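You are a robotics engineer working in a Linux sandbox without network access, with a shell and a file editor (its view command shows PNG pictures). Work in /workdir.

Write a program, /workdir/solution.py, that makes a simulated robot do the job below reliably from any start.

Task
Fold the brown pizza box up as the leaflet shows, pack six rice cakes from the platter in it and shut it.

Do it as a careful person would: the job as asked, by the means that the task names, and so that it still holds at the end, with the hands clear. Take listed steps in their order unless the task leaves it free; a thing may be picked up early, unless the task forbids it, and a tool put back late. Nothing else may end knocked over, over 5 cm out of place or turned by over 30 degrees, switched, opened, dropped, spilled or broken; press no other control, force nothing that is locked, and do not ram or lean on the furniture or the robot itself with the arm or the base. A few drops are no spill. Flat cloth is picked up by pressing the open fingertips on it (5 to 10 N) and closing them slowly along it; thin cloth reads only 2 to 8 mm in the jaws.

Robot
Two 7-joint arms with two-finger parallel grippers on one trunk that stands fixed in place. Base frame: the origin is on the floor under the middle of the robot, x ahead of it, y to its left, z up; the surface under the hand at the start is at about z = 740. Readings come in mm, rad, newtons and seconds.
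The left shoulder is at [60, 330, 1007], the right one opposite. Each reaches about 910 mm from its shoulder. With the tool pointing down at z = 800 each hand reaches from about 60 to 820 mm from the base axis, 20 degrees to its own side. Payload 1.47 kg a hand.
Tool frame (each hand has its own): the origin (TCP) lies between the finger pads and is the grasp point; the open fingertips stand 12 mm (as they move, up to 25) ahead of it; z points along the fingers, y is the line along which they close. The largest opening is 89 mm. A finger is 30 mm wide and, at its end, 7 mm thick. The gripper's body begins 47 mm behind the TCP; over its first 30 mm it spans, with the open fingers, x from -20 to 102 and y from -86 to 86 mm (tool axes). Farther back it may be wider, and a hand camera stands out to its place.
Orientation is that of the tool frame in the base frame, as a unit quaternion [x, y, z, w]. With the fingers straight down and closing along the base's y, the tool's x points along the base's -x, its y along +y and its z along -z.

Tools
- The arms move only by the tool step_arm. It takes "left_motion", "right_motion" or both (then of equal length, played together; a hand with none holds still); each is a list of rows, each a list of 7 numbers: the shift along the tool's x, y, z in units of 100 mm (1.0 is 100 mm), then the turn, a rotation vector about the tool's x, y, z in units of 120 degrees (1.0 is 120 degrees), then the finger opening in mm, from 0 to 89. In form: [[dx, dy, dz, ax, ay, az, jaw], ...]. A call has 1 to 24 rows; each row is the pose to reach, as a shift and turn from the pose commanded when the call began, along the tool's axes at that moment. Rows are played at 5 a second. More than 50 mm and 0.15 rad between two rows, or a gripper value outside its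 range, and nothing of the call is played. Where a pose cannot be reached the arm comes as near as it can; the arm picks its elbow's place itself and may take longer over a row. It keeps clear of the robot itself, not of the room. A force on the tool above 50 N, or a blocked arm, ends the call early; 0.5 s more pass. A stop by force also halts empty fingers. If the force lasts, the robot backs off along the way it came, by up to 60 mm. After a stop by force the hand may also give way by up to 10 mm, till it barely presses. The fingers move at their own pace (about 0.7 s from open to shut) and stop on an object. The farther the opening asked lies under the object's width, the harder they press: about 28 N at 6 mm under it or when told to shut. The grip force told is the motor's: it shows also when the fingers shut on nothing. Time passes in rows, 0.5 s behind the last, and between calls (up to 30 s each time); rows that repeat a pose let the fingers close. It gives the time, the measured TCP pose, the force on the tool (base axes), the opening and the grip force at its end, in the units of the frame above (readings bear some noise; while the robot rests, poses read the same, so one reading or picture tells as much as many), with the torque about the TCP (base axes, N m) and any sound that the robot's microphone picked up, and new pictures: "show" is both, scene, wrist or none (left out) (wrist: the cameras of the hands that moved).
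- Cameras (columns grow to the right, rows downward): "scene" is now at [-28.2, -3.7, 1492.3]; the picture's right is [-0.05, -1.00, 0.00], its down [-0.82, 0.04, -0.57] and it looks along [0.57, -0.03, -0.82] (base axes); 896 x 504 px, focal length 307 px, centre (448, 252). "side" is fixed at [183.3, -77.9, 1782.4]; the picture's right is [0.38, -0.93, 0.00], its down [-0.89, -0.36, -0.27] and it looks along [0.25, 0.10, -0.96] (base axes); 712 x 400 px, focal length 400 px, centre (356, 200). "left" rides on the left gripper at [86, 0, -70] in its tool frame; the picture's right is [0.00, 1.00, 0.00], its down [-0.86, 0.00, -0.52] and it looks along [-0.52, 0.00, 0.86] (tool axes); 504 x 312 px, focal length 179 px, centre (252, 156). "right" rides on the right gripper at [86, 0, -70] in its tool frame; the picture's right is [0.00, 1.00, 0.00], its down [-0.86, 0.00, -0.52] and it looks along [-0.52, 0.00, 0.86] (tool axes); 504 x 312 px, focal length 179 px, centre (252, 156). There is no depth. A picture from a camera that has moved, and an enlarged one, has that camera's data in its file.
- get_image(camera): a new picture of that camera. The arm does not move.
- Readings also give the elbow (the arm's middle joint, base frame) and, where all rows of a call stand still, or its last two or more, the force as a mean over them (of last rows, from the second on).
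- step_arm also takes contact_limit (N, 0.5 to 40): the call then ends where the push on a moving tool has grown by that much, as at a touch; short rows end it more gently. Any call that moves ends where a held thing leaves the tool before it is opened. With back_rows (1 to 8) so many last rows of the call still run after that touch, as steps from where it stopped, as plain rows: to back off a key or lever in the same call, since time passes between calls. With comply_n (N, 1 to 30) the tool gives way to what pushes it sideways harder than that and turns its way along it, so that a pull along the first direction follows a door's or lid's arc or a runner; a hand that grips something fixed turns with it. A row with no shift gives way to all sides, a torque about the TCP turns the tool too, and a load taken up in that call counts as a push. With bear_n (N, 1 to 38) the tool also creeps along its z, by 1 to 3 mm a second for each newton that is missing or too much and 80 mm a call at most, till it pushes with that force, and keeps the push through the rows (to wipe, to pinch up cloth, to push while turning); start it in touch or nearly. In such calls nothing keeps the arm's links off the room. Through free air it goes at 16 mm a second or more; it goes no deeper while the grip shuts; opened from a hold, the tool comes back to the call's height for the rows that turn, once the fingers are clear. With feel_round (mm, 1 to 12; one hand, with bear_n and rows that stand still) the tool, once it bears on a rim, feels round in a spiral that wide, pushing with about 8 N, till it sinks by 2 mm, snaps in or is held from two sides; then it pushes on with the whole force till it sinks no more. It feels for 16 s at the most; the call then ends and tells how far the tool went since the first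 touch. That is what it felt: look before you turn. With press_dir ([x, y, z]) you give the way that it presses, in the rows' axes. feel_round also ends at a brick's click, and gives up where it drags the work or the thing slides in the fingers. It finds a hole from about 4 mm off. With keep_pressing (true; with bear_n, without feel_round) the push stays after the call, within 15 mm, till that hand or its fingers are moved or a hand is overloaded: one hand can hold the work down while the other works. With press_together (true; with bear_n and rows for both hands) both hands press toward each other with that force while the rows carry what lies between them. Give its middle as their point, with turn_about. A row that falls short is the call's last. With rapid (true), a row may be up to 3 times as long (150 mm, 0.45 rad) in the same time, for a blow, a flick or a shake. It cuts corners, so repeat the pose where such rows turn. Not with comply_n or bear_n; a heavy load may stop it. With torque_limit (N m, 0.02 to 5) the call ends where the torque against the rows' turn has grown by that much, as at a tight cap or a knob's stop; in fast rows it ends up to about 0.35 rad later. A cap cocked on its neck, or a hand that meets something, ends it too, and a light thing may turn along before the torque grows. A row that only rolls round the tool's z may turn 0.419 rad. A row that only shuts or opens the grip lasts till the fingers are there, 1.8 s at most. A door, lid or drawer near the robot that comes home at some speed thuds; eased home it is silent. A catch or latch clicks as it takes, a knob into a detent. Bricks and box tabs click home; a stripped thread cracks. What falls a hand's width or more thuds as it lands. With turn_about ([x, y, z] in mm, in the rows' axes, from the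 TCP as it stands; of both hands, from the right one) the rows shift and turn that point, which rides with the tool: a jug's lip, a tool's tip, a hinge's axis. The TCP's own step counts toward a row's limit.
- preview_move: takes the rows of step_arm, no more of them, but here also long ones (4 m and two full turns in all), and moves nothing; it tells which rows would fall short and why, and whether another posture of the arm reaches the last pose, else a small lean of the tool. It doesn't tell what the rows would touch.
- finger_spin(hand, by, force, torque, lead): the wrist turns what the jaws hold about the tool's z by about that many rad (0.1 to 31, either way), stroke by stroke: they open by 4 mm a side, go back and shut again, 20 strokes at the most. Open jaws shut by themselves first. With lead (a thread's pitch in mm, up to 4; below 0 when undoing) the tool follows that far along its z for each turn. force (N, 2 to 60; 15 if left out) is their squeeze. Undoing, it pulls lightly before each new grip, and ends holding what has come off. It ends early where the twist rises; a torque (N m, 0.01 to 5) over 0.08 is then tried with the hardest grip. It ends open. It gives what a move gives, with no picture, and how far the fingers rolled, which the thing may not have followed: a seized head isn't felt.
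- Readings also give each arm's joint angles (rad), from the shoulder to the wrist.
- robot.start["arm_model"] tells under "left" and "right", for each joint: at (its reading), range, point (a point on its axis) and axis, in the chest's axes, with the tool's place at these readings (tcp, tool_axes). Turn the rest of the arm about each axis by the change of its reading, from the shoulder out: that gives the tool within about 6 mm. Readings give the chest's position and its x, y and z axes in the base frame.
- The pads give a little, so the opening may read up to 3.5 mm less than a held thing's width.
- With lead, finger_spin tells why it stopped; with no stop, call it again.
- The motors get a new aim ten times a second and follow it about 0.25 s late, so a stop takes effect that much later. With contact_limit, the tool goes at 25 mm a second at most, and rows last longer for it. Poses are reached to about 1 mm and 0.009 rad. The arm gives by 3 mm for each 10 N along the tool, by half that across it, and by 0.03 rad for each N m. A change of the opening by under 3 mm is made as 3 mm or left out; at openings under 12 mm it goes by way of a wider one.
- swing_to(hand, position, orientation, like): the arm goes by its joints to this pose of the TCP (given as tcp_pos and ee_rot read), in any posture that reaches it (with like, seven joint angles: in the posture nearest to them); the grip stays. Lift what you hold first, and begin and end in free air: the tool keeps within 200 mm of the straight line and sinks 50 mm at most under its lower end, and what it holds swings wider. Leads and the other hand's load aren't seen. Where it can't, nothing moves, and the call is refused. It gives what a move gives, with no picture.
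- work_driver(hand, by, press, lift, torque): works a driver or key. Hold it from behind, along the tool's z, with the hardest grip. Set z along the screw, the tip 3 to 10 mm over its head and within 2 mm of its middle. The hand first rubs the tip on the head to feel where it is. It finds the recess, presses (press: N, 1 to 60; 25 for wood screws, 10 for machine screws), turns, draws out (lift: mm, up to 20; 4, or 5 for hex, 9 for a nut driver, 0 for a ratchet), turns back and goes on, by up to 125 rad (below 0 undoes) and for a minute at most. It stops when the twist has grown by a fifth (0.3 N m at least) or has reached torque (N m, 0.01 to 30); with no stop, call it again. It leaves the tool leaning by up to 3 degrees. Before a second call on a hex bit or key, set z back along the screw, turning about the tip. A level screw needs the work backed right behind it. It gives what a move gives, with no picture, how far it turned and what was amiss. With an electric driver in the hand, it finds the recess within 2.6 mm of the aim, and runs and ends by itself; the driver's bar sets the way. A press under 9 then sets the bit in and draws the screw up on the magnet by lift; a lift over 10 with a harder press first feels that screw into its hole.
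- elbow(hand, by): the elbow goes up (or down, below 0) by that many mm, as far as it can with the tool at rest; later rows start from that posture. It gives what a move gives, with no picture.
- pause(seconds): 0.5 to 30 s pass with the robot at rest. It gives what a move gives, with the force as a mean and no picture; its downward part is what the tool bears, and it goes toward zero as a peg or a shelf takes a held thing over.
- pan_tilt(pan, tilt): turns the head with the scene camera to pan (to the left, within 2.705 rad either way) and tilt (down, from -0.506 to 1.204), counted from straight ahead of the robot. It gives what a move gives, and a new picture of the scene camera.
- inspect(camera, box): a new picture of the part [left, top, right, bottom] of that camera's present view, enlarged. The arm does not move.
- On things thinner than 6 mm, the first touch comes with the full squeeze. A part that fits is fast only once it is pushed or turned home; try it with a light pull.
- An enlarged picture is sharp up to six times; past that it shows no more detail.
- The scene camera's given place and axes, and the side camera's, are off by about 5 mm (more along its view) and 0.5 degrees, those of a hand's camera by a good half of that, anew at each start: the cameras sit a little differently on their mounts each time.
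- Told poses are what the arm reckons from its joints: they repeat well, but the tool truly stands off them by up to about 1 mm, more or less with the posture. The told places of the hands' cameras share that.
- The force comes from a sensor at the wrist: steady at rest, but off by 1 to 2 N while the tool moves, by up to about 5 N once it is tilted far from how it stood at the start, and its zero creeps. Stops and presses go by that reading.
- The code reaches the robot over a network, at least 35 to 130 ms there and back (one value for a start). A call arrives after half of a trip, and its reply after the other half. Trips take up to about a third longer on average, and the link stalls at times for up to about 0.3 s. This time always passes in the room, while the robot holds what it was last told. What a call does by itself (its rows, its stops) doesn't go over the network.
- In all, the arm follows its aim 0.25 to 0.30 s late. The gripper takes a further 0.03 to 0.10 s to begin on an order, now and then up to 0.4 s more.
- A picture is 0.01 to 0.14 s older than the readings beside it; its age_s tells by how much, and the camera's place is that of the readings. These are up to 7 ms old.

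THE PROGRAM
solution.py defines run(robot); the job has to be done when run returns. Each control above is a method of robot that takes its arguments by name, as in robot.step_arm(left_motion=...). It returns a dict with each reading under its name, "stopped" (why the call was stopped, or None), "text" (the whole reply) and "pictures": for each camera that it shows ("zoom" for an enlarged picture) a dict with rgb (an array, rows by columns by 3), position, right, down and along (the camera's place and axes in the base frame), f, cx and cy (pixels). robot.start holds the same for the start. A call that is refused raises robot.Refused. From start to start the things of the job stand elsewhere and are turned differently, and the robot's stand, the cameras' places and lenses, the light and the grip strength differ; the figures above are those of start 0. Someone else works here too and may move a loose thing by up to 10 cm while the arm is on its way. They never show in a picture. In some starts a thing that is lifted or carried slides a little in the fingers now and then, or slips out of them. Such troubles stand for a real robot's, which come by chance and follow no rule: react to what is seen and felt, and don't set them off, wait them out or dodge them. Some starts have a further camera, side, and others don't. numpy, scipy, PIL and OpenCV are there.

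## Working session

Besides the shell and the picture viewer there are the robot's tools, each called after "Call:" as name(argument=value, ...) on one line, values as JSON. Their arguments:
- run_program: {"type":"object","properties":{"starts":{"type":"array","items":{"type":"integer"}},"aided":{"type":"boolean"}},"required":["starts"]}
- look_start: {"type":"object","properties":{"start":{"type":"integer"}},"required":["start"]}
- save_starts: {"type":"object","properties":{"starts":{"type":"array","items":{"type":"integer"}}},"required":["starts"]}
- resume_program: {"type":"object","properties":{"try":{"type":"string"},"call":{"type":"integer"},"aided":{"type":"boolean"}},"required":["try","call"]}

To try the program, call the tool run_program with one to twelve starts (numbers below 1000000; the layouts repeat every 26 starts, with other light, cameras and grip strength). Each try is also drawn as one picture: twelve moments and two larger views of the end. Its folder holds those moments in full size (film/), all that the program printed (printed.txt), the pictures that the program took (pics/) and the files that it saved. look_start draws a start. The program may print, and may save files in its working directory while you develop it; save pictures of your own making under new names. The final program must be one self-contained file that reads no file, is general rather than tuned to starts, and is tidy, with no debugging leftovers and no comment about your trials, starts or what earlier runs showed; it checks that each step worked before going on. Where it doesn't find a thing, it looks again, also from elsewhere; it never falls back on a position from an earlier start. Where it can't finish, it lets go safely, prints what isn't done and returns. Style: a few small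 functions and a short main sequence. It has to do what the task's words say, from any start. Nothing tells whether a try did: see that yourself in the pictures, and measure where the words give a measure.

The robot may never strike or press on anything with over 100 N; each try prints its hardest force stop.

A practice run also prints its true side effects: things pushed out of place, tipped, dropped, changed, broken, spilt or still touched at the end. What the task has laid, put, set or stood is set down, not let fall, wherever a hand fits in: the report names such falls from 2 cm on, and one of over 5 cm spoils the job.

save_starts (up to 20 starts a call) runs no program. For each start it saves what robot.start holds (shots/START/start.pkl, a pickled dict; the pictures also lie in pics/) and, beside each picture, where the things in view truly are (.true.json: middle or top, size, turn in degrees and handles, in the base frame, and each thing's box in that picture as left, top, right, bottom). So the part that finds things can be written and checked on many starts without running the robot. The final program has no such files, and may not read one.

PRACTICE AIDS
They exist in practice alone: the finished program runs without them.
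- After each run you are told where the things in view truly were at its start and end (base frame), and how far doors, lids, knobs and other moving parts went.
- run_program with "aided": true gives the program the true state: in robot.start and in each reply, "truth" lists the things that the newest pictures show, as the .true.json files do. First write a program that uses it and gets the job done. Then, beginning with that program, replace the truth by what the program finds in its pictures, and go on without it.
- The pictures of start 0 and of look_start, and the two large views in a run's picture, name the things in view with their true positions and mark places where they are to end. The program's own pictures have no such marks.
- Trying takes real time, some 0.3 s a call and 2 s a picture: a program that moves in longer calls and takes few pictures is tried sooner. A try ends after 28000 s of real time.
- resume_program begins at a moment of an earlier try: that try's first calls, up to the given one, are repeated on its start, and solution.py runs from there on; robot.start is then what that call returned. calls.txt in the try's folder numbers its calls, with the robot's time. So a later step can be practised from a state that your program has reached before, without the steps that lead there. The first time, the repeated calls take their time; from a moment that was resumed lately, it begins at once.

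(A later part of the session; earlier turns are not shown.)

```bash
    hover(rig, box, "left")


def start_far_wing(rig, box):
    """While the lid stands off the table, the fingers fork its far wing and bend it up."""
    def fork(angle, jaw=7):
        bent = box.but(far_wing=angle)
        return tip_at(bent.at(105, 274, on="far_wing"), Rotation.from_matrix(bent.frame("far_wing")[0]) * turn(X, 90), jaw)
    hold(rig, box, "right", 20)
    first = box["far_wing"]
    rig.go("left", drawn_back(shifted(fork(first, 34), 30 * Z), 100), drawn_back(fork(first, 34), 50))
    rig.go("left", fork(first, 34), step=25)
    rig.go("left", opened(fork(first, 34), 7), *map(fork, span(first, 88)))
    rig.go("left", fork(44), opened(fork(44), 26), drawn_back(opened(fork(44), 26), 60))
    hover(rig, box, "left")


def on_lid(box, angle, v=228):
    return touch(box.but(back_wall=angle, lid=0).at(0, v, CARD / 2, "lid"), box.tool(0, -90, 33))


def hold_lid(rig, box):
    """Sees to it that the right hand presses the lid flat on the table, which tilts the tray up."""
    if not box["floor"]:
        rest = box["back_wall"]
        rig.go("right", raised_to(rig.aim["right"], 125), shifted(on_lid(box, rest), box.way(0, -25, 30)))
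        box.update(back_wall=0, floor=23)
        rig.go("right", *(on_lid(box, angle) for angle in span(rest + 5, 3, 6)), step=20)
        bear(rig, "right", box.at(0, 228, CARD / 2), box.tool(0, -90, 33), 24)
        look(rig, box)


def let_lid_up(rig, box):
    if box["floor"]:
        box.update(back_wall=23, floor=0)
        rig.go("right", *(on_lid(box, angle, 240) for angle in span(0, 48)), step=25)
        hover(rig, box, "right")
        look(rig, box)


def wing_pose(box, name, angle):
    side = -PANELS[name].axis[1]
    facing = box.way(-0.3 * side * (angle < 90), 0)
    return behind(box.but(**{name: angle}), name, 116 * side, 292, box.tool(0, 90, 40), 16, facing, (-0.5 * side, -0.8))


def fold_far_wing(rig, box):
    def pose(angle):
        return off_table(wing_pose(box, "far_wing", angle))
    hold_lid(rig, box)
    rig.go("left", *(shifted(pose(35), box.way(22, 5, height)) for height in (70, 14, 6, 0)), step=30)
    overbend(rig, box, "left", pose, 35, 175, 1)


def fold_near_wing(rig, box):
    def pose(angle):
        return wing_pose(box, "near_wing", angle)
    hold_lid(rig, box)
    hook(rig, "left", pose(0), box.way(0, 9, -3))
    overbend(rig, box, "left", pose, 0, 175, 1)


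def fold_flap(rig, box):
    def pose(angle):
        u, depth = ramp(angle, 45, 85, flap_corner(rig, box), 0), ramp(angle, 20, 120, 17, 12)
        return behind(box.but(flap=angle), "flap", u, 354, box.tool(0, 90, 35), depth, inward=(0, -1))
    hold_lid(rig, box)
    hook(rig, "left", pose(0), box.way(0, 9, -3))
    overbend(rig, box, "left", pose, 0, 112, 0.5)


# ---------------------------------------------------------------- Packing

def look_for_cakes(rig, box):
    """All the cakes in sight from above the platter. If none is left to pack, it looks from elsewhere too."""
    middle = vec(*np.mean(rig.platter, 0)[:2], TABLE + 170)
    for shift in (-25 * X, -70 * X - 60 * Y):
        rig.go("right", Pose(middle + shift, tool(0), 0))
        cakes = find_cakes(rig.views("right", "scene"), middle + 60 * Y)
        if not all(map(box.holds, cakes)):
            break
    return cakes


def finger_room(cake, yaw, cakes):
    """Whether fingers that close across `yaw` get down beside a cake."""
    offsets = [np.abs((other - cake)[:2] @ matrix(Z, yaw)[:2, :2]) for other in cakes if other is not cake]
    return not any(along < 38 and across < 61 for along, across in offsets)


def reach_cake(rig, cake, turned):
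    """Goes over a cake, following it if it has been moved, and sinks the open fingers round it."""
    for _ in range(5):
        rig.go("right", tip_at(vec(*cake[:2], TABLE + 66), tool(cake[2] + turned), 58))
        seen = min(find_cakes(rig.views("right"), cake), key=lambda other: apart(other, cake), default=None)
        if seen is None or apart(seen, cake) > 110:
            return False
        cake, moved = seen, apart(seen, cake)
        if moved < 5:
            around = opened(tip_at(vec(*cake[:2], TABLE + 13.5), tool(cake[2] + turned), 41), 58)
            rig.go("right", shifted(around, 24 * Z))
            return rig.go("right", around, step=12, contact_limit=4)
    return False


def grip_gently(rig):
    """Closes a little farther each time, until the fingers bear on the cake with a few newtons."""
    for jaw in (41, 39.5, 38, 36.5):
        rig.go("right", opened(rig.aim["right"], 48), *[opened(rig.aim["right"], jaw)] * 2)
        if rig.grip("right") > 2:
            return True
    return False


def set_down(rig, pose):
    """Lowers the cake that is held to a pose and lets go of it, unless something is in the way."""
    rig.go("right", shifted(pose, 64 * Z), shifted(pose, 36 * Z), step=35)
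    rig.go("right", pose, step=12, contact_limit=4)
    down = rig.pose("right").p[2] < pose.p[2] + 14
    if down:
        rig.go("right", opened(rig.aim["right"], pose.jaw + 11))
    rig.go("right", opened(shifted(pose, 64 * Z), rig.aim["right"].jaw))
    return down


def pack_cake(rig, box, cake, turned, place):
    if not (reach_cake(rig, cake, turned) and grip_gently(rig)):
        rig.go("right", opened(rig.aim["right"], 58), opened(raised_to(rig.aim["right"], 105), 58))
        return False
    source = rig.aim["right"]
    target = tip_at(box.at(*place, 11.5), box.tool(0), source.jaw)
    rig.go("right", shifted(source, 64 * Z), shifted(target, 64 * Z), step=35)
    if rig.grip("right") < 1:
        return False
    if set_down(rig, target):
        return True
    set_down(rig, source)
    return False


def pack(rig, box):
    let_lid_up(rig, box)
    bring(rig, box, slide_tray, x=rig.edge + 100, yaw=0)
    for _ in range(9):
        cakes = sorted(look_for_cakes(rig, box), key=lambda cake: cake[0] - 0.3 * cake[1])
        loose = [cake for cake in cakes if not box.holds(cake)]
        free = [place for place in CAKE_PLACES if place not in rig.packed and all(apart(box.at(*place), cake) > 30 for cake in cakes)]
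        if not loose or not free:
            break
        ways = [(cake, turned) for turned in (0, 90) for cake in loose if finger_room(cake, cake[2] + turned, cakes)]
        if pack_cake(rig, box, *(ways or [(loose[0], 0)])[0], free[0]):
            rig.packed.append(free[0])
    hover(rig, box, "right")
    look(rig, box)
    seen = sum(map(box.holds, find_cakes(rig.views("right", "scene"), box.at(0, 0))))
    return seen >= 6 or (len(rig.packed) == 6 and not loose)


# ---------------------------------------------------------------- Shutting

def swing_lid_over(rig, box):
    """Pushes the lid over by its end, while the right hand keeps the tray from sliding."""
    def pose(angle):
        bent = box.but(back_wall=min(90, angle), lid=max(min(angle, 6), angle - 90))
        R = box.tool(0, 90, ramp(angle, 90, 180, 35, 25))
        return behind(bent, "lid", 0, 314, R, ramp(angle, 10, 60, 17, 24), inward=(0, -1))
    first = max(10, box["back_wall"] + box["lid"] - 8)
    if first < 110:
        press(rig, "right", box.at(0, -88, 51.5), box.tool(0, -90, 38), 18)
    hook(rig, "left", pose(first), box.way(0, 9, -3))
    rig.go("left", *map(pose, span(first, max(first, 120), 6)), step=30)
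    rig.go("right", shifted(rig.aim["right"], box.way(0, -40, 25)), at_flap(box, -160, 80), at_flap(box, -135, 86))
    rig.go("left", *map(pose, span(max(first, 120), 156, 6)), step=14)


def at_flap(box, v, height=55):
    return tip_at(box.at(0, v, height), box.tool(-90, -90, 5), 0, -15)


def tuck_flap(rig, box):
    """The left hand lowers the lid while the right steers the flap in behind the front wall."""
    def pose(angle, v=216.5):
        bent = box.but(back_wall=90, lid=angle)
        return touch(bent.at(0, v, -CARD / 2, "lid"), box.tool(0, 90, 32), bent.way(0, 0, 1, "lid"))
    rig.go("left", pose(66, 290), pose(66), pose(71), step=12)
    rig.go("right", at_flap(box, -110, 84), at_flap(box, -100, 70), at_flap(box, -90, 60), at_flap(box, -79), step=7)
    if not rig.go("left", *map(pose, span(71, 87, 2)), step=3, contact_limit=25):
        raise Trouble("the flap did not go in")
    rig.go("right", at_flap(box, -100), at_flap(box, -100, 85), step=15)


def shut(rig, box):
    if box["lid"] < 78:
        swing_lid_over(rig, box)
        tuck_flap(rig, box)
    flat = tip_at(box.at(0, -79, 51.5), box.tool(-90))
    rig.go("right", shifted(flat, 32 * Z), step=25)
    rig.both(right=[flat, shifted(flat, -6 * Z)], left=[shifted(rig.aim["left"], box.way(0, 15, 30))], step=6)
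    rig.wait(2)
    rig.go("right", shifted(flat, 30 * Z), step=10)
    for hand in HANDS:
        hover(rig, box, hand)
    rig.wait(3)


# ---------------------------------------------------------------- The job

def let_go(rig, box):
    """Sets down a cake that is held and takes both hands clear, the one that holds the box last."""
    for hand in sorted(HANDS, key=lambda hand: hand in rig.holding):
        with suppress(Trouble, rig.robot.Refused):
            if 33 < rig.pose(hand).jaw < 47 and rig.grip(hand) > 1:
                rig.go(hand, shifted(rig.aim[hand], Z * (TABLE + 36 - rig.aim[hand].p[2])), step=12, contact_limit=4)
            if hand == "right" and box["floor"]:
                let_lid_up(rig, box)
            loose = opened(rig.aim[hand], min(89, rig.pose(hand).jaw + 12) if rig.aim[hand].jaw or rig.pose(hand).jaw > 1.5 else 0)
            rig.go(hand, loose, drawn_back(loose, 50), step=25)
            hover(rig, box, hand)


def fold(action, *arguments, least, **angles):
    """A step that folds, and then sees whether the first panel named has come to `least` degrees."""
    def step(rig, box):
        try:
            action(rig, box, *arguments)
        except Trouble:
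            let_go(rig, box)
        look(rig, box, **angles)
        return box[next(iter(angles))] >= least
    return step


STEPS = {
    "find the box and the cakes": survey,
    "bring the blank to the table's edge": bring_to_edge,
    "start the far side wall": fold(start_far_wall, least=7, far_wall=13),
    "fold the near side wall": fold(fold_near_wall, least=76, near_wall=86, near_front_ear=-13, near_back_ear=-13),
    "fold the far side wall": fold(fold_far_wall, least=76, far_wall=86, far_front_ear=-13, far_back_ear=-13),
    "fold the far back ear": fold(fold_ear, 1, 1, least=80, far_back_ear=91),
    "fold the near back ear": fold(fold_ear, -1, 1, least=80, near_back_ear=92),
    "fold the far front ear": fold(fold_ear, 1, -1, least=80, far_front_ear=91),
    "fold the near front ear": fold(fold_ear, -1, -1, least=80, near_front_ear=92),
    "raise the front wall": fold(raise_front_wall, least=35, front_wall=44),
    "crease the front wall's top": fold(crease_wall_top, least=36, wall_top=47, front_wall=36),
    "roll the inner wall in": fold(roll_inner_wall, least=82, front_wall=90, wall_top=82, inner_wall=97),
    "seat its tabs": seat_tabs,
    "raise the back wall and the lid": fold(raise_lid, least=20, back_wall=28),
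    "start the far wing": fold(start_far_wing, least=28, far_wing=43),
    "fold the far wing": fold(fold_far_wing, least=80, far_wing=94),
    "fold the near wing": fold(fold_near_wing, least=80, near_wing=94),
    "fold the flap": fold(fold_flap, least=35, flap=54),
    "pack six rice cakes": pack,
    "shut the lid": fold(shut, least=87, lid=92, back_wall=88),
}


def attempt(rig, box, step):
    for _ in range(3):
        try:
            if step(rig, box):
                return True
        except (Trouble, rig.robot.Refused):
            let_go(rig, box)
            with suppress(Trouble):
                look(rig, box)
    return False


def run(robot):
    rig, box = Rig(robot), Box()
    todo = list(STEPS)
    while todo and attempt(rig, box, STEPS[todo[0]]):
        todo.pop(0)
    if todo:
        let_go(rig, box)
        print("Not done:", "; ".join(todo))
E
cat p1_model.py p2_see.py p3_rig.py p4_steps.py > final.py; python3 -c "import final"; wc -l final.py; awk 'length>140' final.py | wc -l
```

```text
1064 final.py
0
```

```bash
cd /workdir/dev; ls -la; wc -l p1_model.py p2_see.py p3_rig.py p4_steps.py; cat p1_model.py
```

```text
total 456
drwxr-xr-x 2 agent agent  4096 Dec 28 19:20 .
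drwxr-xr-x 8 agent agent  4096 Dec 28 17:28 ..
-rw-r--r-- 1 agent agent  7326 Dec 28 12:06 a1.py
-rw-r--r-- 1 agent agent 15927 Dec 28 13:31 a2.py
-rw-r--r-- 1 agent agent 18101 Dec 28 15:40 a3.py
-rw-r--r-- 1 agent agent 19362 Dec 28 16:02 a4.py
-rw-r--r-- 1 agent agent 21965 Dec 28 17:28 a5.py
-rw-r--r-- 1 agent agent   875 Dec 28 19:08 ck.py
-rw-r--r-- 1 agent agent   865 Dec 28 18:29 data.py
-rw-r--r-- 1 agent agent  2270 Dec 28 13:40 dbg.py
-rw-r--r-- 1 agent agent   939 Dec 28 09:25 e1.py
-rw-r--r-- 1 agent agent   674 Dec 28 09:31 e2.py
-rw-r--r-- 1 agent agent  1306 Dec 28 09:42 e3.py
-rw-r--r-- 1 agent agent  1140 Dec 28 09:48 e4.py
-rw-r--r-- 1 agent agent  1561 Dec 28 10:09 e5.py
-rw-r--r-- 1 agent agent  1387 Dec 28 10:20 e6.py
-rw-r--r-- 1 agent agent  2043 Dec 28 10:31 e7.py
-rw-r--r-- 1 agent agent  1882 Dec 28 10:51 e8.py
-rw-r--r-- 1 agent agent  1021 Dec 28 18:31 ev1.py
-rw-r--r-- 1 agent agent   767 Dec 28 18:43 ev2.py
-rw-r--r-- 1 agent agent  2130 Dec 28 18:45 ev3.py
-rw-r--r-- 1 agent agent   718 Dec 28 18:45 ev3.sh
-rw-r--r-- 1 agent agent  1432 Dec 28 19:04 ev4.py
-rw-r--r-- 1 agent agent   374 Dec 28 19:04 ev4.sh
-rw-r--r-- 1 agent agent  1251 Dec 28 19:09 ev5.py
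-rw-r--r-- 1 agent agent  1388 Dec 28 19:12 ev6.py
-rw-r--r-- 1 agent agent  1664 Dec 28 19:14 ev7.py
-rw-r--r-- 1 agent agent 47593 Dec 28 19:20 final.py
-rwxr-xr-x 1 agent agent   178 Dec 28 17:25 flt.sh
-rw-r--r-- 1 agent agent  3278 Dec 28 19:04 geo.py
-rw-r--r-- 1 agent agent  1373 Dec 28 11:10 layouts.json
-rw-r--r-- 1 agent agent  6436 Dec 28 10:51 lib0.py
-rw-r--r-- 1 agent agent  7363 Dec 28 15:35 lib1.py
-rw-r--r-- 1 agent agent   856 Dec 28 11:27 loc.py
-rw-r--r-- 1 agent agent   534 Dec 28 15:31 looks.py
-rw-r--r-- 1 agent agent  1023 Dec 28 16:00 main1.py
-rw-r--r-- 1 agent agent   611 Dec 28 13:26 mc.py
-rw-r--r-- 1 agent agent  4544 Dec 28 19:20 p1_model.py
-rw-r--r-- 1 agent agent 11565 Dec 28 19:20 p2_see.py
-rw-r--r-- 1 agent agent  9403 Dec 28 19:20 p3_rig.py
-rw-r--r-- 1 agent agent 22081 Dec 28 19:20 p4_steps.py
-rw-r--r-- 1 agent agent  1975 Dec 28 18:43 pv.py
-rw-r--r-- 1 agent agent 11250 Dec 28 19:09 see.py
-rw-r--r-- 1 agent agent  6990 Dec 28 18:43 see_old.py
-rw-r--r-- 1 agent agent 22959 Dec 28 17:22 sim.py
-rw-r--r-- 1 agent agent 20746 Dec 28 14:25 sim_old.py
-rw-r--r-- 1 agent agent 22203 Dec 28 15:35 sim_old2.py
-rw-r--r-- 1 agent agent   434 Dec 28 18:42 st.py
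-rw-r--r-- 1 agent agent   336 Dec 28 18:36 sv.py
-rw-r--r-- 1 agent agent   382 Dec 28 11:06 t0.py
-rw-r--r-- 1 agent agent   159 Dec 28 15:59 t1.py
-rw-r--r-- 1 agent agent   191 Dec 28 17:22 t2.py
-rw-r--r-- 1 agent agent   142 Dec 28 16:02 t3.py
-rw-r--r-- 1 agent agent   226 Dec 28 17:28 t4.py
-rw-r--r-- 1 agent agent  1504 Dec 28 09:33 tools.py
-rw-r--r-- 1 agent agent  3884 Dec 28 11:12 x1.py
  132 p1_model.py
  224 p2_see.py
  224 p3_rig.py
  484 p4_steps.py
 1064 total
"""Folds the pizza box, packs six rice cakes in it and shuts it.

The box is modelled as a tree of hinged panels and fitted to its outline in the pictures. Its
own axes are u (away from the robot), v (towards the lid) and w (up), in mm; angles are in
degrees. One hand holds the card down while the other bends a panel past its angle, so that it
springs back to where it belongs. Every step is checked in new pictures and repeated if need be.
"""
import re
from collections import namedtuple
from contextlib import suppress

import cv2
import numpy as np
from numpy.linalg import norm
from scipy.ndimage import gaussian_filter1d, map_coordinates
from scipy.optimize import least_squares
from scipy.spatial.distance import cdist
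from scipy.spatial.transform import Rotation

X, Y, Z = np.eye(3)
HANDS = {"left": 1, "right": -1}
CAMERAS = (*HANDS, "scene")
TABLE = 740.0
CARD = 3.0
CAKE_TOP = TABLE + 31.5
CAKE_PLACES = [(u, v) for u in (-49, 0, 49) for v in (38, -32)]


class Trouble(Exception):
    """Something went otherwise than planned."""


def vec(*values):
    return np.array(values, float)


def unit(v):
    return v / norm(v, axis=-1, keepdims=True)


def turn(axis, degrees):
    return Rotation.from_rotvec(axis * np.radians(degrees))


def matrix(axis, degrees=1):
    return cv2.Rodrigues(axis * np.radians(degrees))[0]


def span(a, b, step=8):
    return np.linspace(a, b, int(np.ceil(abs(b - a) / step)) + 1)


def ramp(x, low, high, at_low, at_high):
    return np.interp(x, [low, high], [at_low, at_high])


def grid(xs, ys, z):
    return np.stack(np.meshgrid(xs, ys, z, indexing="ij"), -1)[:, :, 0]


# ---------------------------------------------------------------- The box

def mirrored(outline):
    return [(-u, v) for u, v in outline[::-1]]


def symmetric(*half):
    return [*half, *mirrored(half)]


SIDE = [(86.5, -88), (136.5, -88), (136.5, 88), (86.5, 88)]
FRONT_EAR = [(89.5, -147), (124, -147), (134, -127), (134, -88), (89.5, -88)]
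BACK_EAR = [(89.5, 88), (134, 88), (134, 124), (124, 144), (89.5, 144)]
WING = [(82, 147.5), (90.5, 149.7), (98.5, 155.5), (107.5, 165.7), (116, 179), (124, 192), (124, 289), (82, 305)]
Panel = namedtuple("Panel", "parent pivot axis outline")
PANELS = {
    "floor": Panel(None, 91.5 * Y, -X, symmetric((86.5, -91.5), (86.5, 91.5))),
    "near_wall": Panel("floor", -86.5 * X, Y, mirrored(SIDE)),
    "far_wall": Panel("floor", 86.5 * X, -Y, SIDE),
    "near_front_ear": Panel("near_wall", -88 * Y, -X, mirrored(FRONT_EAR)),
    "far_front_ear": Panel("far_wall", -88 * Y, -X, FRONT_EAR),
    "near_back_ear": Panel("near_wall", 88 * Y, X, mirrored(BACK_EAR)),
    "far_back_ear": Panel("far_wall", 88 * Y, X, BACK_EAR),
    "front_wall": Panel("floor", -91.5 * Y, -X, symmetric((87, -141.5), (87, -91.5))),
    "wall_top": Panel("front_wall", -141.5 * Y, -X, symmetric((83, -148.5), (83, -141.5))),
    "inner_wall": Panel("wall_top", -148.5 * Y, -X, symmetric((81, -195.5), (83, -148.5))),
    "back_wall": Panel(None, 91.5 * Y, X, symmetric((86.5, 91.5), (86.5, 141.5))),
    "lid": Panel("back_wall", 141.5 * Y, X, symmetric((82, 141.5), (82, 314))),
    "near_wing": Panel("lid", -82 * X, Y, mirrored(WING)),
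    "far_wing": Panel("lid", 82 * X, -Y, WING),
    "flap": Panel("lid", 314 * Y, X, symmetric((77, 314), (65.5, 354))),
}


class Box(dict):
    """x, y and yaw of the floor's middle, and the angle of each panel at its crease."""

    def __missing__(self, name):
        return 0.0

    def but(self, **changes):
        return Box(self, **changes)

    def frame(self, name=None):
        if name is None:
            return matrix(Z, self["yaw"]), vec(self["x"], self["y"], TABLE + CARD / 2)
        panel = PANELS[name]
        R, t = self.frame(panel.parent)
        bend = matrix(panel.axis, self[name])
        return R @ bend, t + R @ (panel.pivot - bend @ panel.pivot)

    def frames(self):
        return tuple(map(np.array, zip(*map(self.frame, PANELS))))

    def at(self, u, v, w=0, on=None):
        """Where a point of the flat blank is now, if it is carried by the panel `on`."""
        R, t = self.frame(on)
        return R @ vec(u, v, w) + t

    def way(self, u, v, w=0, on=None):
        return self.frame(on)[0] @ vec(u, v, w)

    def tool(self, camera, towards=0, lean=0):
        return tool(camera + self["yaw"], towards + self["yaw"], lean)

    def holds(self, cake):
        return np.abs((cake[:2] - self.at(0, 0)[:2]) @ self.frame()[0][:2, :2]).max() < 80

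    def front_locked(self):
        return self["front_wall"] > 80
```

```bash
cd /workdir/dev; cat p2_see.py
```

```text
# ---------------------------------------------------------------- Seeing

class View:
    """A picture with its camera."""

    def __init__(self, camera, picture):
        self.camera, self.f, self.centre = camera, picture["f"], vec(picture["cx"], picture["cy"]) - 0.5
        self.told = vec(*picture["position"]), vec(picture["right"], picture["down"], picture["along"])
        self.rgb = np.moveaxis(cv2.GaussianBlur(picture["rgb"].astype(np.float32), (0, 0), 0.6) + 8, 2, 0)
        red, green, blue = self.rgb
        self.tint, self.light = np.log(red / blue), np.log(red + green + blue + 20)
        self.red = np.clip(np.log(red / green), 0, 0.6)

    def mount(self, error):
        """Corrects the camera's told place by a shift and a turn in its own axes."""
        self.eye = self.told[0] + error[:3] @ self.told[1]
        self.axes = matrix(error[3:]) @ self.told[1]
        return self

    def tune(self, card):
        """Works out how brown each pixel is, from the tint that this camera gives to the card."""
        self.warmth = self.rgb[0] - self.rgb[2] * np.exp(card - 0.34)
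        self.brown = np.clip((self.tint - card + 0.25) / 0.16, 0, 1) * np.clip(self.warmth / 8 - 0.5, 0, 1)
        return self

    def depth(self, points):
        return np.maximum((points - self.eye) @ self.axes[2], 1)

    def pixel(self, points):
        return self.centre + self.f * ((points - self.eye) @ self.axes[:2].T) / self.depth(points)[..., None]

    def shows(self, points):
        """Whether points are in the picture and not behind the camera's own hand."""
        pixels = self.pixel(points)
        right, down = np.moveaxis(pixels - self.centre, -1, 0) / self.f
        hand = (self.camera in HANDS) & (down > np.interp(np.abs(right), [0.08, 0.13, 0.4, 0.8], [0.07, 0.27, 0.55, 0.65]))
        return (self.depth(points) > 40) & (np.abs(pixels - self.centre) < self.centre - 4).all(-1) & ~hand

    def read(self, layer, pixels):
        return map_coordinates(layer, np.moveaxis(pixels[..., ::-1], -1, 0), order=1, mode="nearest")

    def contrast(self, layer, inside, outside):
        """By how much a layer is higher at the first points than at the second, up to a limit."""
        rise = self.read(layer, self.pixel(inside)) - self.read(layer, self.pixel(outside))
        return np.clip(rise, -0.25, 0.25) * self.shows(outside)

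    def across(self, points, along):
        """The direction across lines in the picture, and the step in space for one pixel that way."""
        side = unit(np.cross(points - self.eye, along))
        way = unit(side @ self.axes[:2].T)
        return way, side / (way * (self.pixel(points + side) - self.pixel(points))).sum(-1, keepdims=True)


class Marks(namedtuple("Marks", "panel place along")):
    """Places on the rims of panels, with the rim's direction there."""

    def only(self, chosen):
        return Marks(*(column[chosen] for column in self))

    def placed(self, frames):
        R, t = frames[0][self.panel], frames[1][self.panel]
        return np.einsum("nij,nj->ni", R, self.place) + t, np.einsum("nij,nj->ni", R, self.along)

    def shown(self, frames, view):
        return self.only(view.shows(self.placed(frames)[0]))


def rim_marks():
    rows = []
    for index, panel in enumerate(PANELS.values()):
        corners = np.array(panel.outline)
        for a, b in zip(corners, np.roll(corners, -1, 0)):
            count = round(norm(b - a) / 6)
            places = [a + (b - a) * (k + 0.5) / count for k in range(count)]
            rows += [(index, (*place, w), (*unit(b - a), 0)) for place in places for w in (-CARD / 2, CARD / 2)]
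    return Marks(*map(np.array, zip(*rows)))


RIM = rim_marks()
MOUNT_SLACK = np.outer([1, 1, 2], [2, 2, 3, 0.3, 0.3, 0.3])
Match = namedtuple("Match", "marks way target noise tried")


def first_hit(frames, eye, points):
    """How far along the rays from the eye (0) through the points (1) they meet card."""
    nearest = np.full(len(points), np.inf)
    for panel, R, t in zip(PANELS.values(), *frames):
        corners = np.array(panel.outline)
        outward = unit(np.roll(corners, -1, 0) - corners) @ [[0, -1, 0], [1, 0, 0]]
        normals = np.vstack([outward, Z, -Z]) @ R.T
        room = np.r_[(outward[:, :2] * corners).sum(1), CARD / 2, CARD / 2] + normals @ (t - eye)
        rate = (points - eye) @ normals.T + 1e-9
        enter = np.where(rate < 0, room / rate, 0).max(1)
        leave = np.where(rate > 0, room / rate, np.inf).min(1)
        nearest = np.where(enter < leave, np.minimum(nearest, enter), nearest)
    return nearest


def on_outline(frames, view, marks):
    """The marks that lie on the box's outline in a view, all running the same way round it."""
    points, along = marks.placed(frames)
    step = view.across(points, along)[1]
    card = np.isfinite([first_hit(frames, view.eye, points + k * step) for k in (-5, -2, -0.1, 0.1, 2, 5)])
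    forward, backward = card[:3].all(0) & ~card[3:].any(0), card[3:].all(0) & ~card[:3].any(0)
    return Marks(marks.panel, marks.place, marks.along * np.where(backward, -1, 1)[:, None]).only(forward | backward)


def match_outline(frames, view, reach):
    """For each mark on the outline, the place across it, within `reach` mm, where brown ends in the picture."""
    marks = on_outline(frames, view, RIM.shown(frames, view))
    points, along = marks.placed(frames)
    way, step = view.across(points, along)
    size, offsets = norm(step, axis=1), span(-24, 24, 0.5)
    line = view.pixel(points)[:, None] + way[:, None] * offsets[:, None]
    brown = gaussian_filter1d(view.read(view.brown, line), 1.5)
    fall = -gaussian_filter1d(view.read(view.warmth, line), 1.5, order=1)
    ends = (np.roll(brown, 6, 1) > 0.6) & (np.roll(brown, -6, 1) < 0.4)
    score = np.where(ends & (np.abs(offsets) < np.minimum(20, 1.5 + reach / size)[:, None]), fall, 0)
    rows, best = np.arange(len(score)), score.argmax(1)
    before, peak, after = (fall[rows, best + k] for k in (-1, 0, 1))
    found = (score[rows, best] > 0.3) & (peak > before) & (peak > after)
    target = (line[rows, best] * way).sum(1) + (after - before) / (4 * (2 * peak - before - after) + 1e-9)
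    return Match(marks.only(found), way[found], target[found], (0.5 + 0.6 / size)[found], len(found))


def fit(guess, views, mounts=None):
    """Fits the box, and the cameras' mounts if given, to its outline. Also tells how much of that agrees in each view."""
    slack = dict(x=8, y=8, yaw=3, **{name: 4 for name in PANELS if abs(guess[name]) > 3})

    def unpack(values):
        if mounts:
            mounts.update(zip(CAMERAS, values[len(slack):].reshape(MOUNT_SLACK.shape) * MOUNT_SLACK))
            for view in views:
                view.mount(mounts[view.camera])
        return guess.but(**{name: guess[name] + value * slack[name] for name, value in zip(slack, values)})

    def misses(values):
        frames = unpack(values).frames()
        return [((view.pixel(match.marks.placed(frames)[0]) * match.way).sum(1) - match.target) / match.noise
                for view, match in zip(views, matches)]

    values = np.zeros(len(slack) + MOUNT_SLACK.size * bool(mounts))
    for reach in (14, 7, 3, 2):
        matches = [match_outline(unpack(values).frames(), view, reach) for view in views]
        values = least_squares(lambda v: np.concatenate([*misses(v), 3 * v]), values, loss="cauchy", f_scale=reach / 3, max_nfev=8).x
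    return unpack(values), [(np.abs(miss) < 1.5).sum() / max(60, match.tried) for miss, match in zip(misses(values), matches)]


def search(guess, views, reach):
    """The place within `reach` mm of a guess at which the box's outline best parts brown from other colours."""
    shifts = grid(span(-reach, reach, 12), span(-reach, reach, 12), 0).reshape(-1, 1, 3)

    def best_shift(box):
        frames, score = box.frames(), 0
        for view in views:
            points, along = on_outline(frames, view, RIM).only(np.s_[::4]).placed(frames)
            step = 10 * unit(view.across(points, along)[1])
            score += view.contrast(view.tint, points - step + shifts, points + step + shifts).sum(1)
        x, y, _ = shifts[score.argmax(), 0]
        return score.max(), box.but(x=box["x"] + x, y=box["y"] + y)
    return max((best_shift(guess.but(yaw=guess["yaw"] + by)) for by in span(-30, 30, 5)), key=lambda found: found[0])[1]


def edge_support(box, view):
    """How much of the rim in sight lies on edges in the picture, less a share of the rest. No edge counts twice."""
    frames = box.frames()
    points, along = RIM.shown(frames, view).placed(frames)
    sight = first_hit(frames, view.eye, points) > 0.995
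    pixels, way = view.pixel(points[sight]), view.across(points[sight], along[sight])[0]
    line = pixels[:, None] + way[:, None] * span(-2.5, 2.5, 1)[:, None]
    rises = [np.abs(values[:, 2:] - values[:, :-2]).max(1) for values in (view.read(view.light, line), view.read(view.tint, line))]
    on_edge = np.minimum(np.hypot(*rises) / 0.15, 1) * view.read(view.brown, line).max(1)
    return ((on_edge - 0.4) / np.exp(-cdist(pixels, pixels, "sqeuclidean") / 18).sum(1)).sum()


def fold_reached(box, views, before, after):
    """The box at that stage of a fold, between two sets of angles, which the edges in the pictures support best."""
    widest = max(3, *(abs(after[name] - before[name]) for name in after))
    stages = [box.but(**{name: after[name] + (after[name] - before[name]) * by / widest for name in after})
              for by in np.arange(6, -widest - 4, -3)]
    return max(stages, key=lambda stage: sum(edge_support(stage, view) for view in views))


def card_tint(box, view):
    points = box.at(0, 0) + grid(span(-75, 75, 15), span(-180, 300, 15), 0) @ box.frame()[0].T
    return np.percentile(view.read(view.tint, view.pixel(points)) * view.shows(points), 75)


def table_edge(box, views):
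    """The x of the table's near edge, where its pale top ends."""
    points = grid(span(160, box["x"] - 60, 1), box["y"] + span(-350, 450, 10), TABLE)
    score = sum(view.contrast(view.light, points + k * X, points - k * X).sum(1) for view in views for k in (1.5, 3, 6))
    return points[score.argmax(), 0, 0]


def cakes_in(view, middle, top):
    """x, y and yaw of the cakes around a place: each has a round red sticker on a white top."""
    points = grid(middle[0] + span(-260, 260, 1), middle[1] + span(-260, 260, 1), top)
    pixels, radius = view.pixel(points), np.hypot(*np.mgrid[-27:28, -27:28])

    def ring(layer, inner, outer):
        band = (radius >= inner) & (radius < outer)
        return cv2.filter2D(view.read(layer, pixels), -1, band / band.sum())
    sticker = ring(view.red, 0, 11) - ring(view.red, 12, 17)
    white = (ring(view.brown, 14, 18) < 0.35) & (ring(view.light, 14, 18) > np.percentile(view.light, 90) - 0.55)
    peaks = (sticker > 0.12) & (sticker == cv2.dilate(sticker, np.ones((31, 31)))) & white
    by_x, by_y = np.gradient(cv2.GaussianBlur(view.read(view.light, pixels), (0, 0), 1.5))
    sides = np.minimum(np.hypot(by_x, by_y), 0.03) * np.exp(4j * np.arctan2(by_y, by_x))
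    return [vec(*points[i, j, :2], np.angle(sides[i - 27:i + 28, j - 27:j + 28][radius > 16].sum(), deg=True) / 4)
            for i, j in np.argwhere(peaks[27:-27, 27:-27]) + 27]


def apart(a, b):
    return norm(a[:2] - b[:2])


def find_cakes(views, middle, top=CAKE_TOP):
    cakes = []
    for cake in (cake for view in views for cake in cakes_in(view, middle, top)):
        if all(apart(cake, other) > 28 for other in cakes):
            cakes.append(cake)
    return cakes
```

```bash
cd /workdir/dev; cat p3_rig.py
```

```text
# ---------------------------------------------------------------- Moving the hands

Pose = namedtuple("Pose", "p R jaw")


def tool(camera, towards=0, lean=0):
    """Fingers down, the camera on the side `camera`, the hand leaning `towards` by `lean`."""
    return turn(matrix(Z, towards) @ Y, lean) * turn(Z, camera - 180) * turn(Y, 180)


def tip_at(point, R, jaw=0, x=0, y=0):
    """The pose that brings the spot (x, y) in the plane of the fingertips to a point."""
    length = np.interp(jaw, [0, 15, 30, 45, 60, 75, 89], [24.2, 24.9, 24.8, 23.4, 20.7, 17, 12.1])
    return Pose(point - R.apply([x, y, length]), R, jaw)


def touch(point, R, direction=-Z):
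    """The pose in which the closed fingertips, coming along `direction`, just touch a point."""
    x, y, _ = np.tanh(8 * R.inv().apply(direction))
    return tip_at(point, R, 0, 15 * x, 7 * y)


def shifted(pose, by):
    return pose._replace(p=pose.p + by)


def opened(pose, jaw):
    return pose._replace(jaw=jaw)


def drawn_back(pose, by):
    return shifted(pose, -by * pose.R.apply(Z))


def raised_to(pose, height):
    return shifted(pose, Z * max(0, TABLE + height - pose.p[2]))


def off_table(pose):
    lowest = min(pose.R.apply([x, y, 24.2])[2] for x in (-15, 15) for y in (-7, 7))
    return raised_to(pose, 1.2 - lowest)


def from_shoulder(hand, point):
    return point - vec(60, 330 * HANDS[hand], 1007)


def within_reach(hand, pose):
    """Leans the hand about its fingertips, as far as its wrist is too near to the shoulder."""
    along = pose.R.apply(Z)
    arm = from_shoulder(hand, pose.p - 247 * along)
    lean = turn(unit(np.cross(Z, arm)), np.degrees(max(0, 245 - norm(arm)) / 260))
    return Pose(pose.p + 24 * (along - lean.apply(along)), lean * pose.R, pose.jaw)


def filled_in(way, step):
    """A pose for each row along a way."""
    path = []
    for a, b in zip(way, way[1:]):
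        spin = (a.R.inv() * b.R).as_rotvec()
        shares = np.linspace(0, 1, 2 + int(max(norm(b.p - a.p) / step, norm(spin) / 0.145) - 1e-6))[1:]
        path += [Pose(a.p + (b.p - a.p) * share, a.R * Rotation.from_rotvec(spin * share), b.jaw) for share in shares]
    return path


def row(start, pose):
    back = start.R.inv()
    return [*back.apply(pose.p - start.p) / 100, *(back * pose.R).as_rotvec() / np.radians(120), float(pose.jaw)]


class Rig:
    """The robot, the poses last asked of its hands, and what it has found out about its cameras and the table."""

    def __init__(self, robot):
        self.robot, self.last = robot, robot.start
        self.aim = {hand: self.pose(hand) for hand in HANDS}
        self.holding, self.clicks = set(), 0
        self.tints, self.mounts = dict.fromkeys(CAMERAS, 0.5), dict.fromkeys(CAMERAS, np.zeros(6))
        self.edge, self.platter, self.packed = None, [], []

    def pose(self, hand):
        jaw = np.clip(self.last[hand + "_gripper_width"], 0, 89)
        return Pose(vec(*self.last[hand + "_tcp_pos"]), Rotation.from_quat(self.last[hand + "_ee_rot"]), jaw)

    def force(self, hand):
        return vec(*self.last[hand + "_wrist_force"])

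    def grip(self, hand):
        return self.last[hand + "_grip_force"]

    def views(self, *cameras):
        pictures = {camera: self.robot.get_image(camera=camera)["pictures"][camera] for camera in cameras}
        return [View(camera, pictures[camera]).mount(self.mounts[camera]).tune(self.tints[camera]) for camera in cameras]

    def wait(self, seconds):
        self.last = self.robot.pause(seconds=seconds)

    def go(self, hand, *way, step=45, **limit):
        """Leads a hand through poses, by `step` mm a row at most. False tells that a contact_limit stopped it."""
        self.holding.discard(hand)
        return self.follow({hand: [within_reach(hand, pose) for pose in way]}, step, limit)

    def both(self, step=45, **ways):
        self.holding.clear()
        self.follow({hand: [within_reach(hand, pose) for pose in way] for hand, way in ways.items()}, step, {})

    def follow(self, ways, step, limit):
        paths = {hand: filled_in([self.aim[hand], *way], step) for hand, way in ways.items()}
        played = min(24, max(map(len, paths.values())))
        parts = {hand: (path + path[-1:] * played)[:played] for hand, path in paths.items()}
        rows = {hand + "_motion": [row(self.aim[hand], pose) for pose in part] for hand, part in parts.items()}
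        self.last = self.robot.step_arm(**rows, **limit)
        self.clicks += "click" in self.last["text"]
        self.aim.update({hand: part[-1] for hand, part in parts.items()})
        wanted, stopped = dict(self.aim), self.last["stopped"]
        for hand in HANDS:
            if stopped or (hand in paths and norm(self.pose(hand).p - wanted[hand].p) > 4 + 0.8 * norm(self.force(hand))):
                self.aim[hand] = opened(self.pose(hand), wanted[hand].jaw)
        if not stopped:
            rest = {hand: path[played:] for hand, path in paths.items() if path[played:]}
        elif "left the tool" in stopped:
            played = int(re.search(r"row (\d+)", stopped)[1])
            rest = {hand: paths.get(hand, [])[played:] or [wanted[hand]] for hand in HANDS}
        elif limit:
            return False
        else:
            raise Trouble(stopped)
        return not rest or self.follow(rest, step, limit)

    def swing(self, hand, pose):
        """Goes to a pose in the posture with the elbow up."""
        x, y, _ = from_shoulder(hand, pose.p)
        bearing = np.arctan2(y, x)
        camera = turn(Z, -np.degrees(bearing)).apply(pose.R.apply(X))
        like = vec(-HANDS[hand] * bearing, 0, 0, 1.7, 0, 1.4, np.arctan2(camera[1], camera[0]))
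        self.last = self.robot.swing_to(hand=hand, position=pose.p.tolist(), orientation=pose.R.as_quat().tolist(), like=like.tolist())
        self.aim[hand] = opened(pose, self.aim[hand].jaw)


def look(rig, box, **angles):
    """Updates the box from new pictures. The angles named are those just aimed at; they are measured."""
    views = rig.views(*(camera for camera in CAMERAS if camera not in rig.holding))
    guess = box.but(**angles)
    for reach in (0, 110):
        found, shares = fit(search(guess, views, reach) if reach else guess, views)
        if angles:
            guess = fold_reached(found, views[:-1], box, angles)
            found, shares = fit(guess, views)
        if max(shares) > 0.4:
            box.update({name: found[name] for name in ("x", "y", "yaw", *angles)})
            return
    raise Trouble("the box is not to be seen")


def hover(rig, box, hand):
    """Takes a hand up to where its camera overlooks the box, and unwinds the arm if need be."""
    side = HANDS[hand]
    v, lean = (340, 22) if hand == "left" and box.front_locked() else (130 * side, 8)
    rig.go(hand, raised_to(rig.aim[hand], 110), Pose(box.at(15, v, 220), box.tool(0, 90 * side, lean), 0))
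    shoulder = np.abs(rig.last[hand + "_joint angles"][:2])
    if shoulder[0] > (2.5 if hand == "left" else 1.6) or shoulder[1] > 1.15:
        with suppress(rig.robot.Refused):
            rig.swing(hand, rig.aim[hand])


def come_down(rig, hand, pose, height=85):
    """Goes across at a clear height and then down to a pose."""
    rig.go(hand, raised_to(rig.aim[hand], height), raised_to(pose, height), pose)


def bear(rig, hand, point, R, newtons):
    """Presses on a point from just above it, and stays so."""
    free = rig.force(hand)
    give = 0.45 * Z + 0.13 * unit(from_shoulder(hand, point) * [1, 1, 0])
    rig.go(hand, touch(point, R), touch(point - newtons * give, R), step=7)
    missing = newtons - (rig.force(hand) - free)[2]
    if missing > 4:
        rig.go(hand, shifted(rig.aim[hand], -Z * min(10, missing / 1.8)), step=6)
    rig.holding.add(hand)


def press(rig, hand, point, R, newtons):
    come_down(rig, hand, touch(point + 8 * Z, R), 90)
    bear(rig, hand, point, R, newtons)


def release(rig, box):
    for hand in list(rig.holding):
        hover(rig, box, hand)


def hold(rig, box, hand, v, newtons=22):
    """Sees to it that this hand, leaning out of the other's way, presses the floor of the box down."""
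    if hand not in rig.holding:
        release(rig, box)
        press(rig, hand, box.at(0, v, CARD / 2), box.tool(0, 90 * HANDS[hand], 37), newtons)
        look(rig, box)


def behind(box, name, u, v, R, depth, facing=0, inward=None):
    """The closed fingers at a panel's outer face, reaching `depth` past the spot (u, v) of its edge."""
    normal, along = box.way(0, 0, 1, name), R.apply(Z)
    if inward is not None and along @ normal >= 0:
        along = box.way(*inward, on=name)
    else:
        along = unit(along - max(0, along @ normal) * normal)
    return touch(box.at(u, v, -CARD / 2, name) + depth * along, R, unit(normal + facing))


def hook(rig, hand, pose, gap):
    """Slips the fingers under an edge that juts out, a small gap away from the pose in which they touch it."""
    come_down(rig, hand, drawn_back(shifted(pose, gap), 55), 95)
    rig.go(hand, shifted(pose, gap), step=25)


def overbend(rig, box, hand, pose, first, top, seconds):
    """Pushes a panel from one angle to another, dwells there and lets it spring back gently."""
    rig.go(hand, *map(pose, span(first, top, 10)), step=20)
    rig.wait(seconds)
    back = [pose(angle) for angle in span(top, top / 2 - 15, 18)]
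    rig.go(hand, *back, drawn_back(back[-1], 50))
    hover(rig, box, hand)
```

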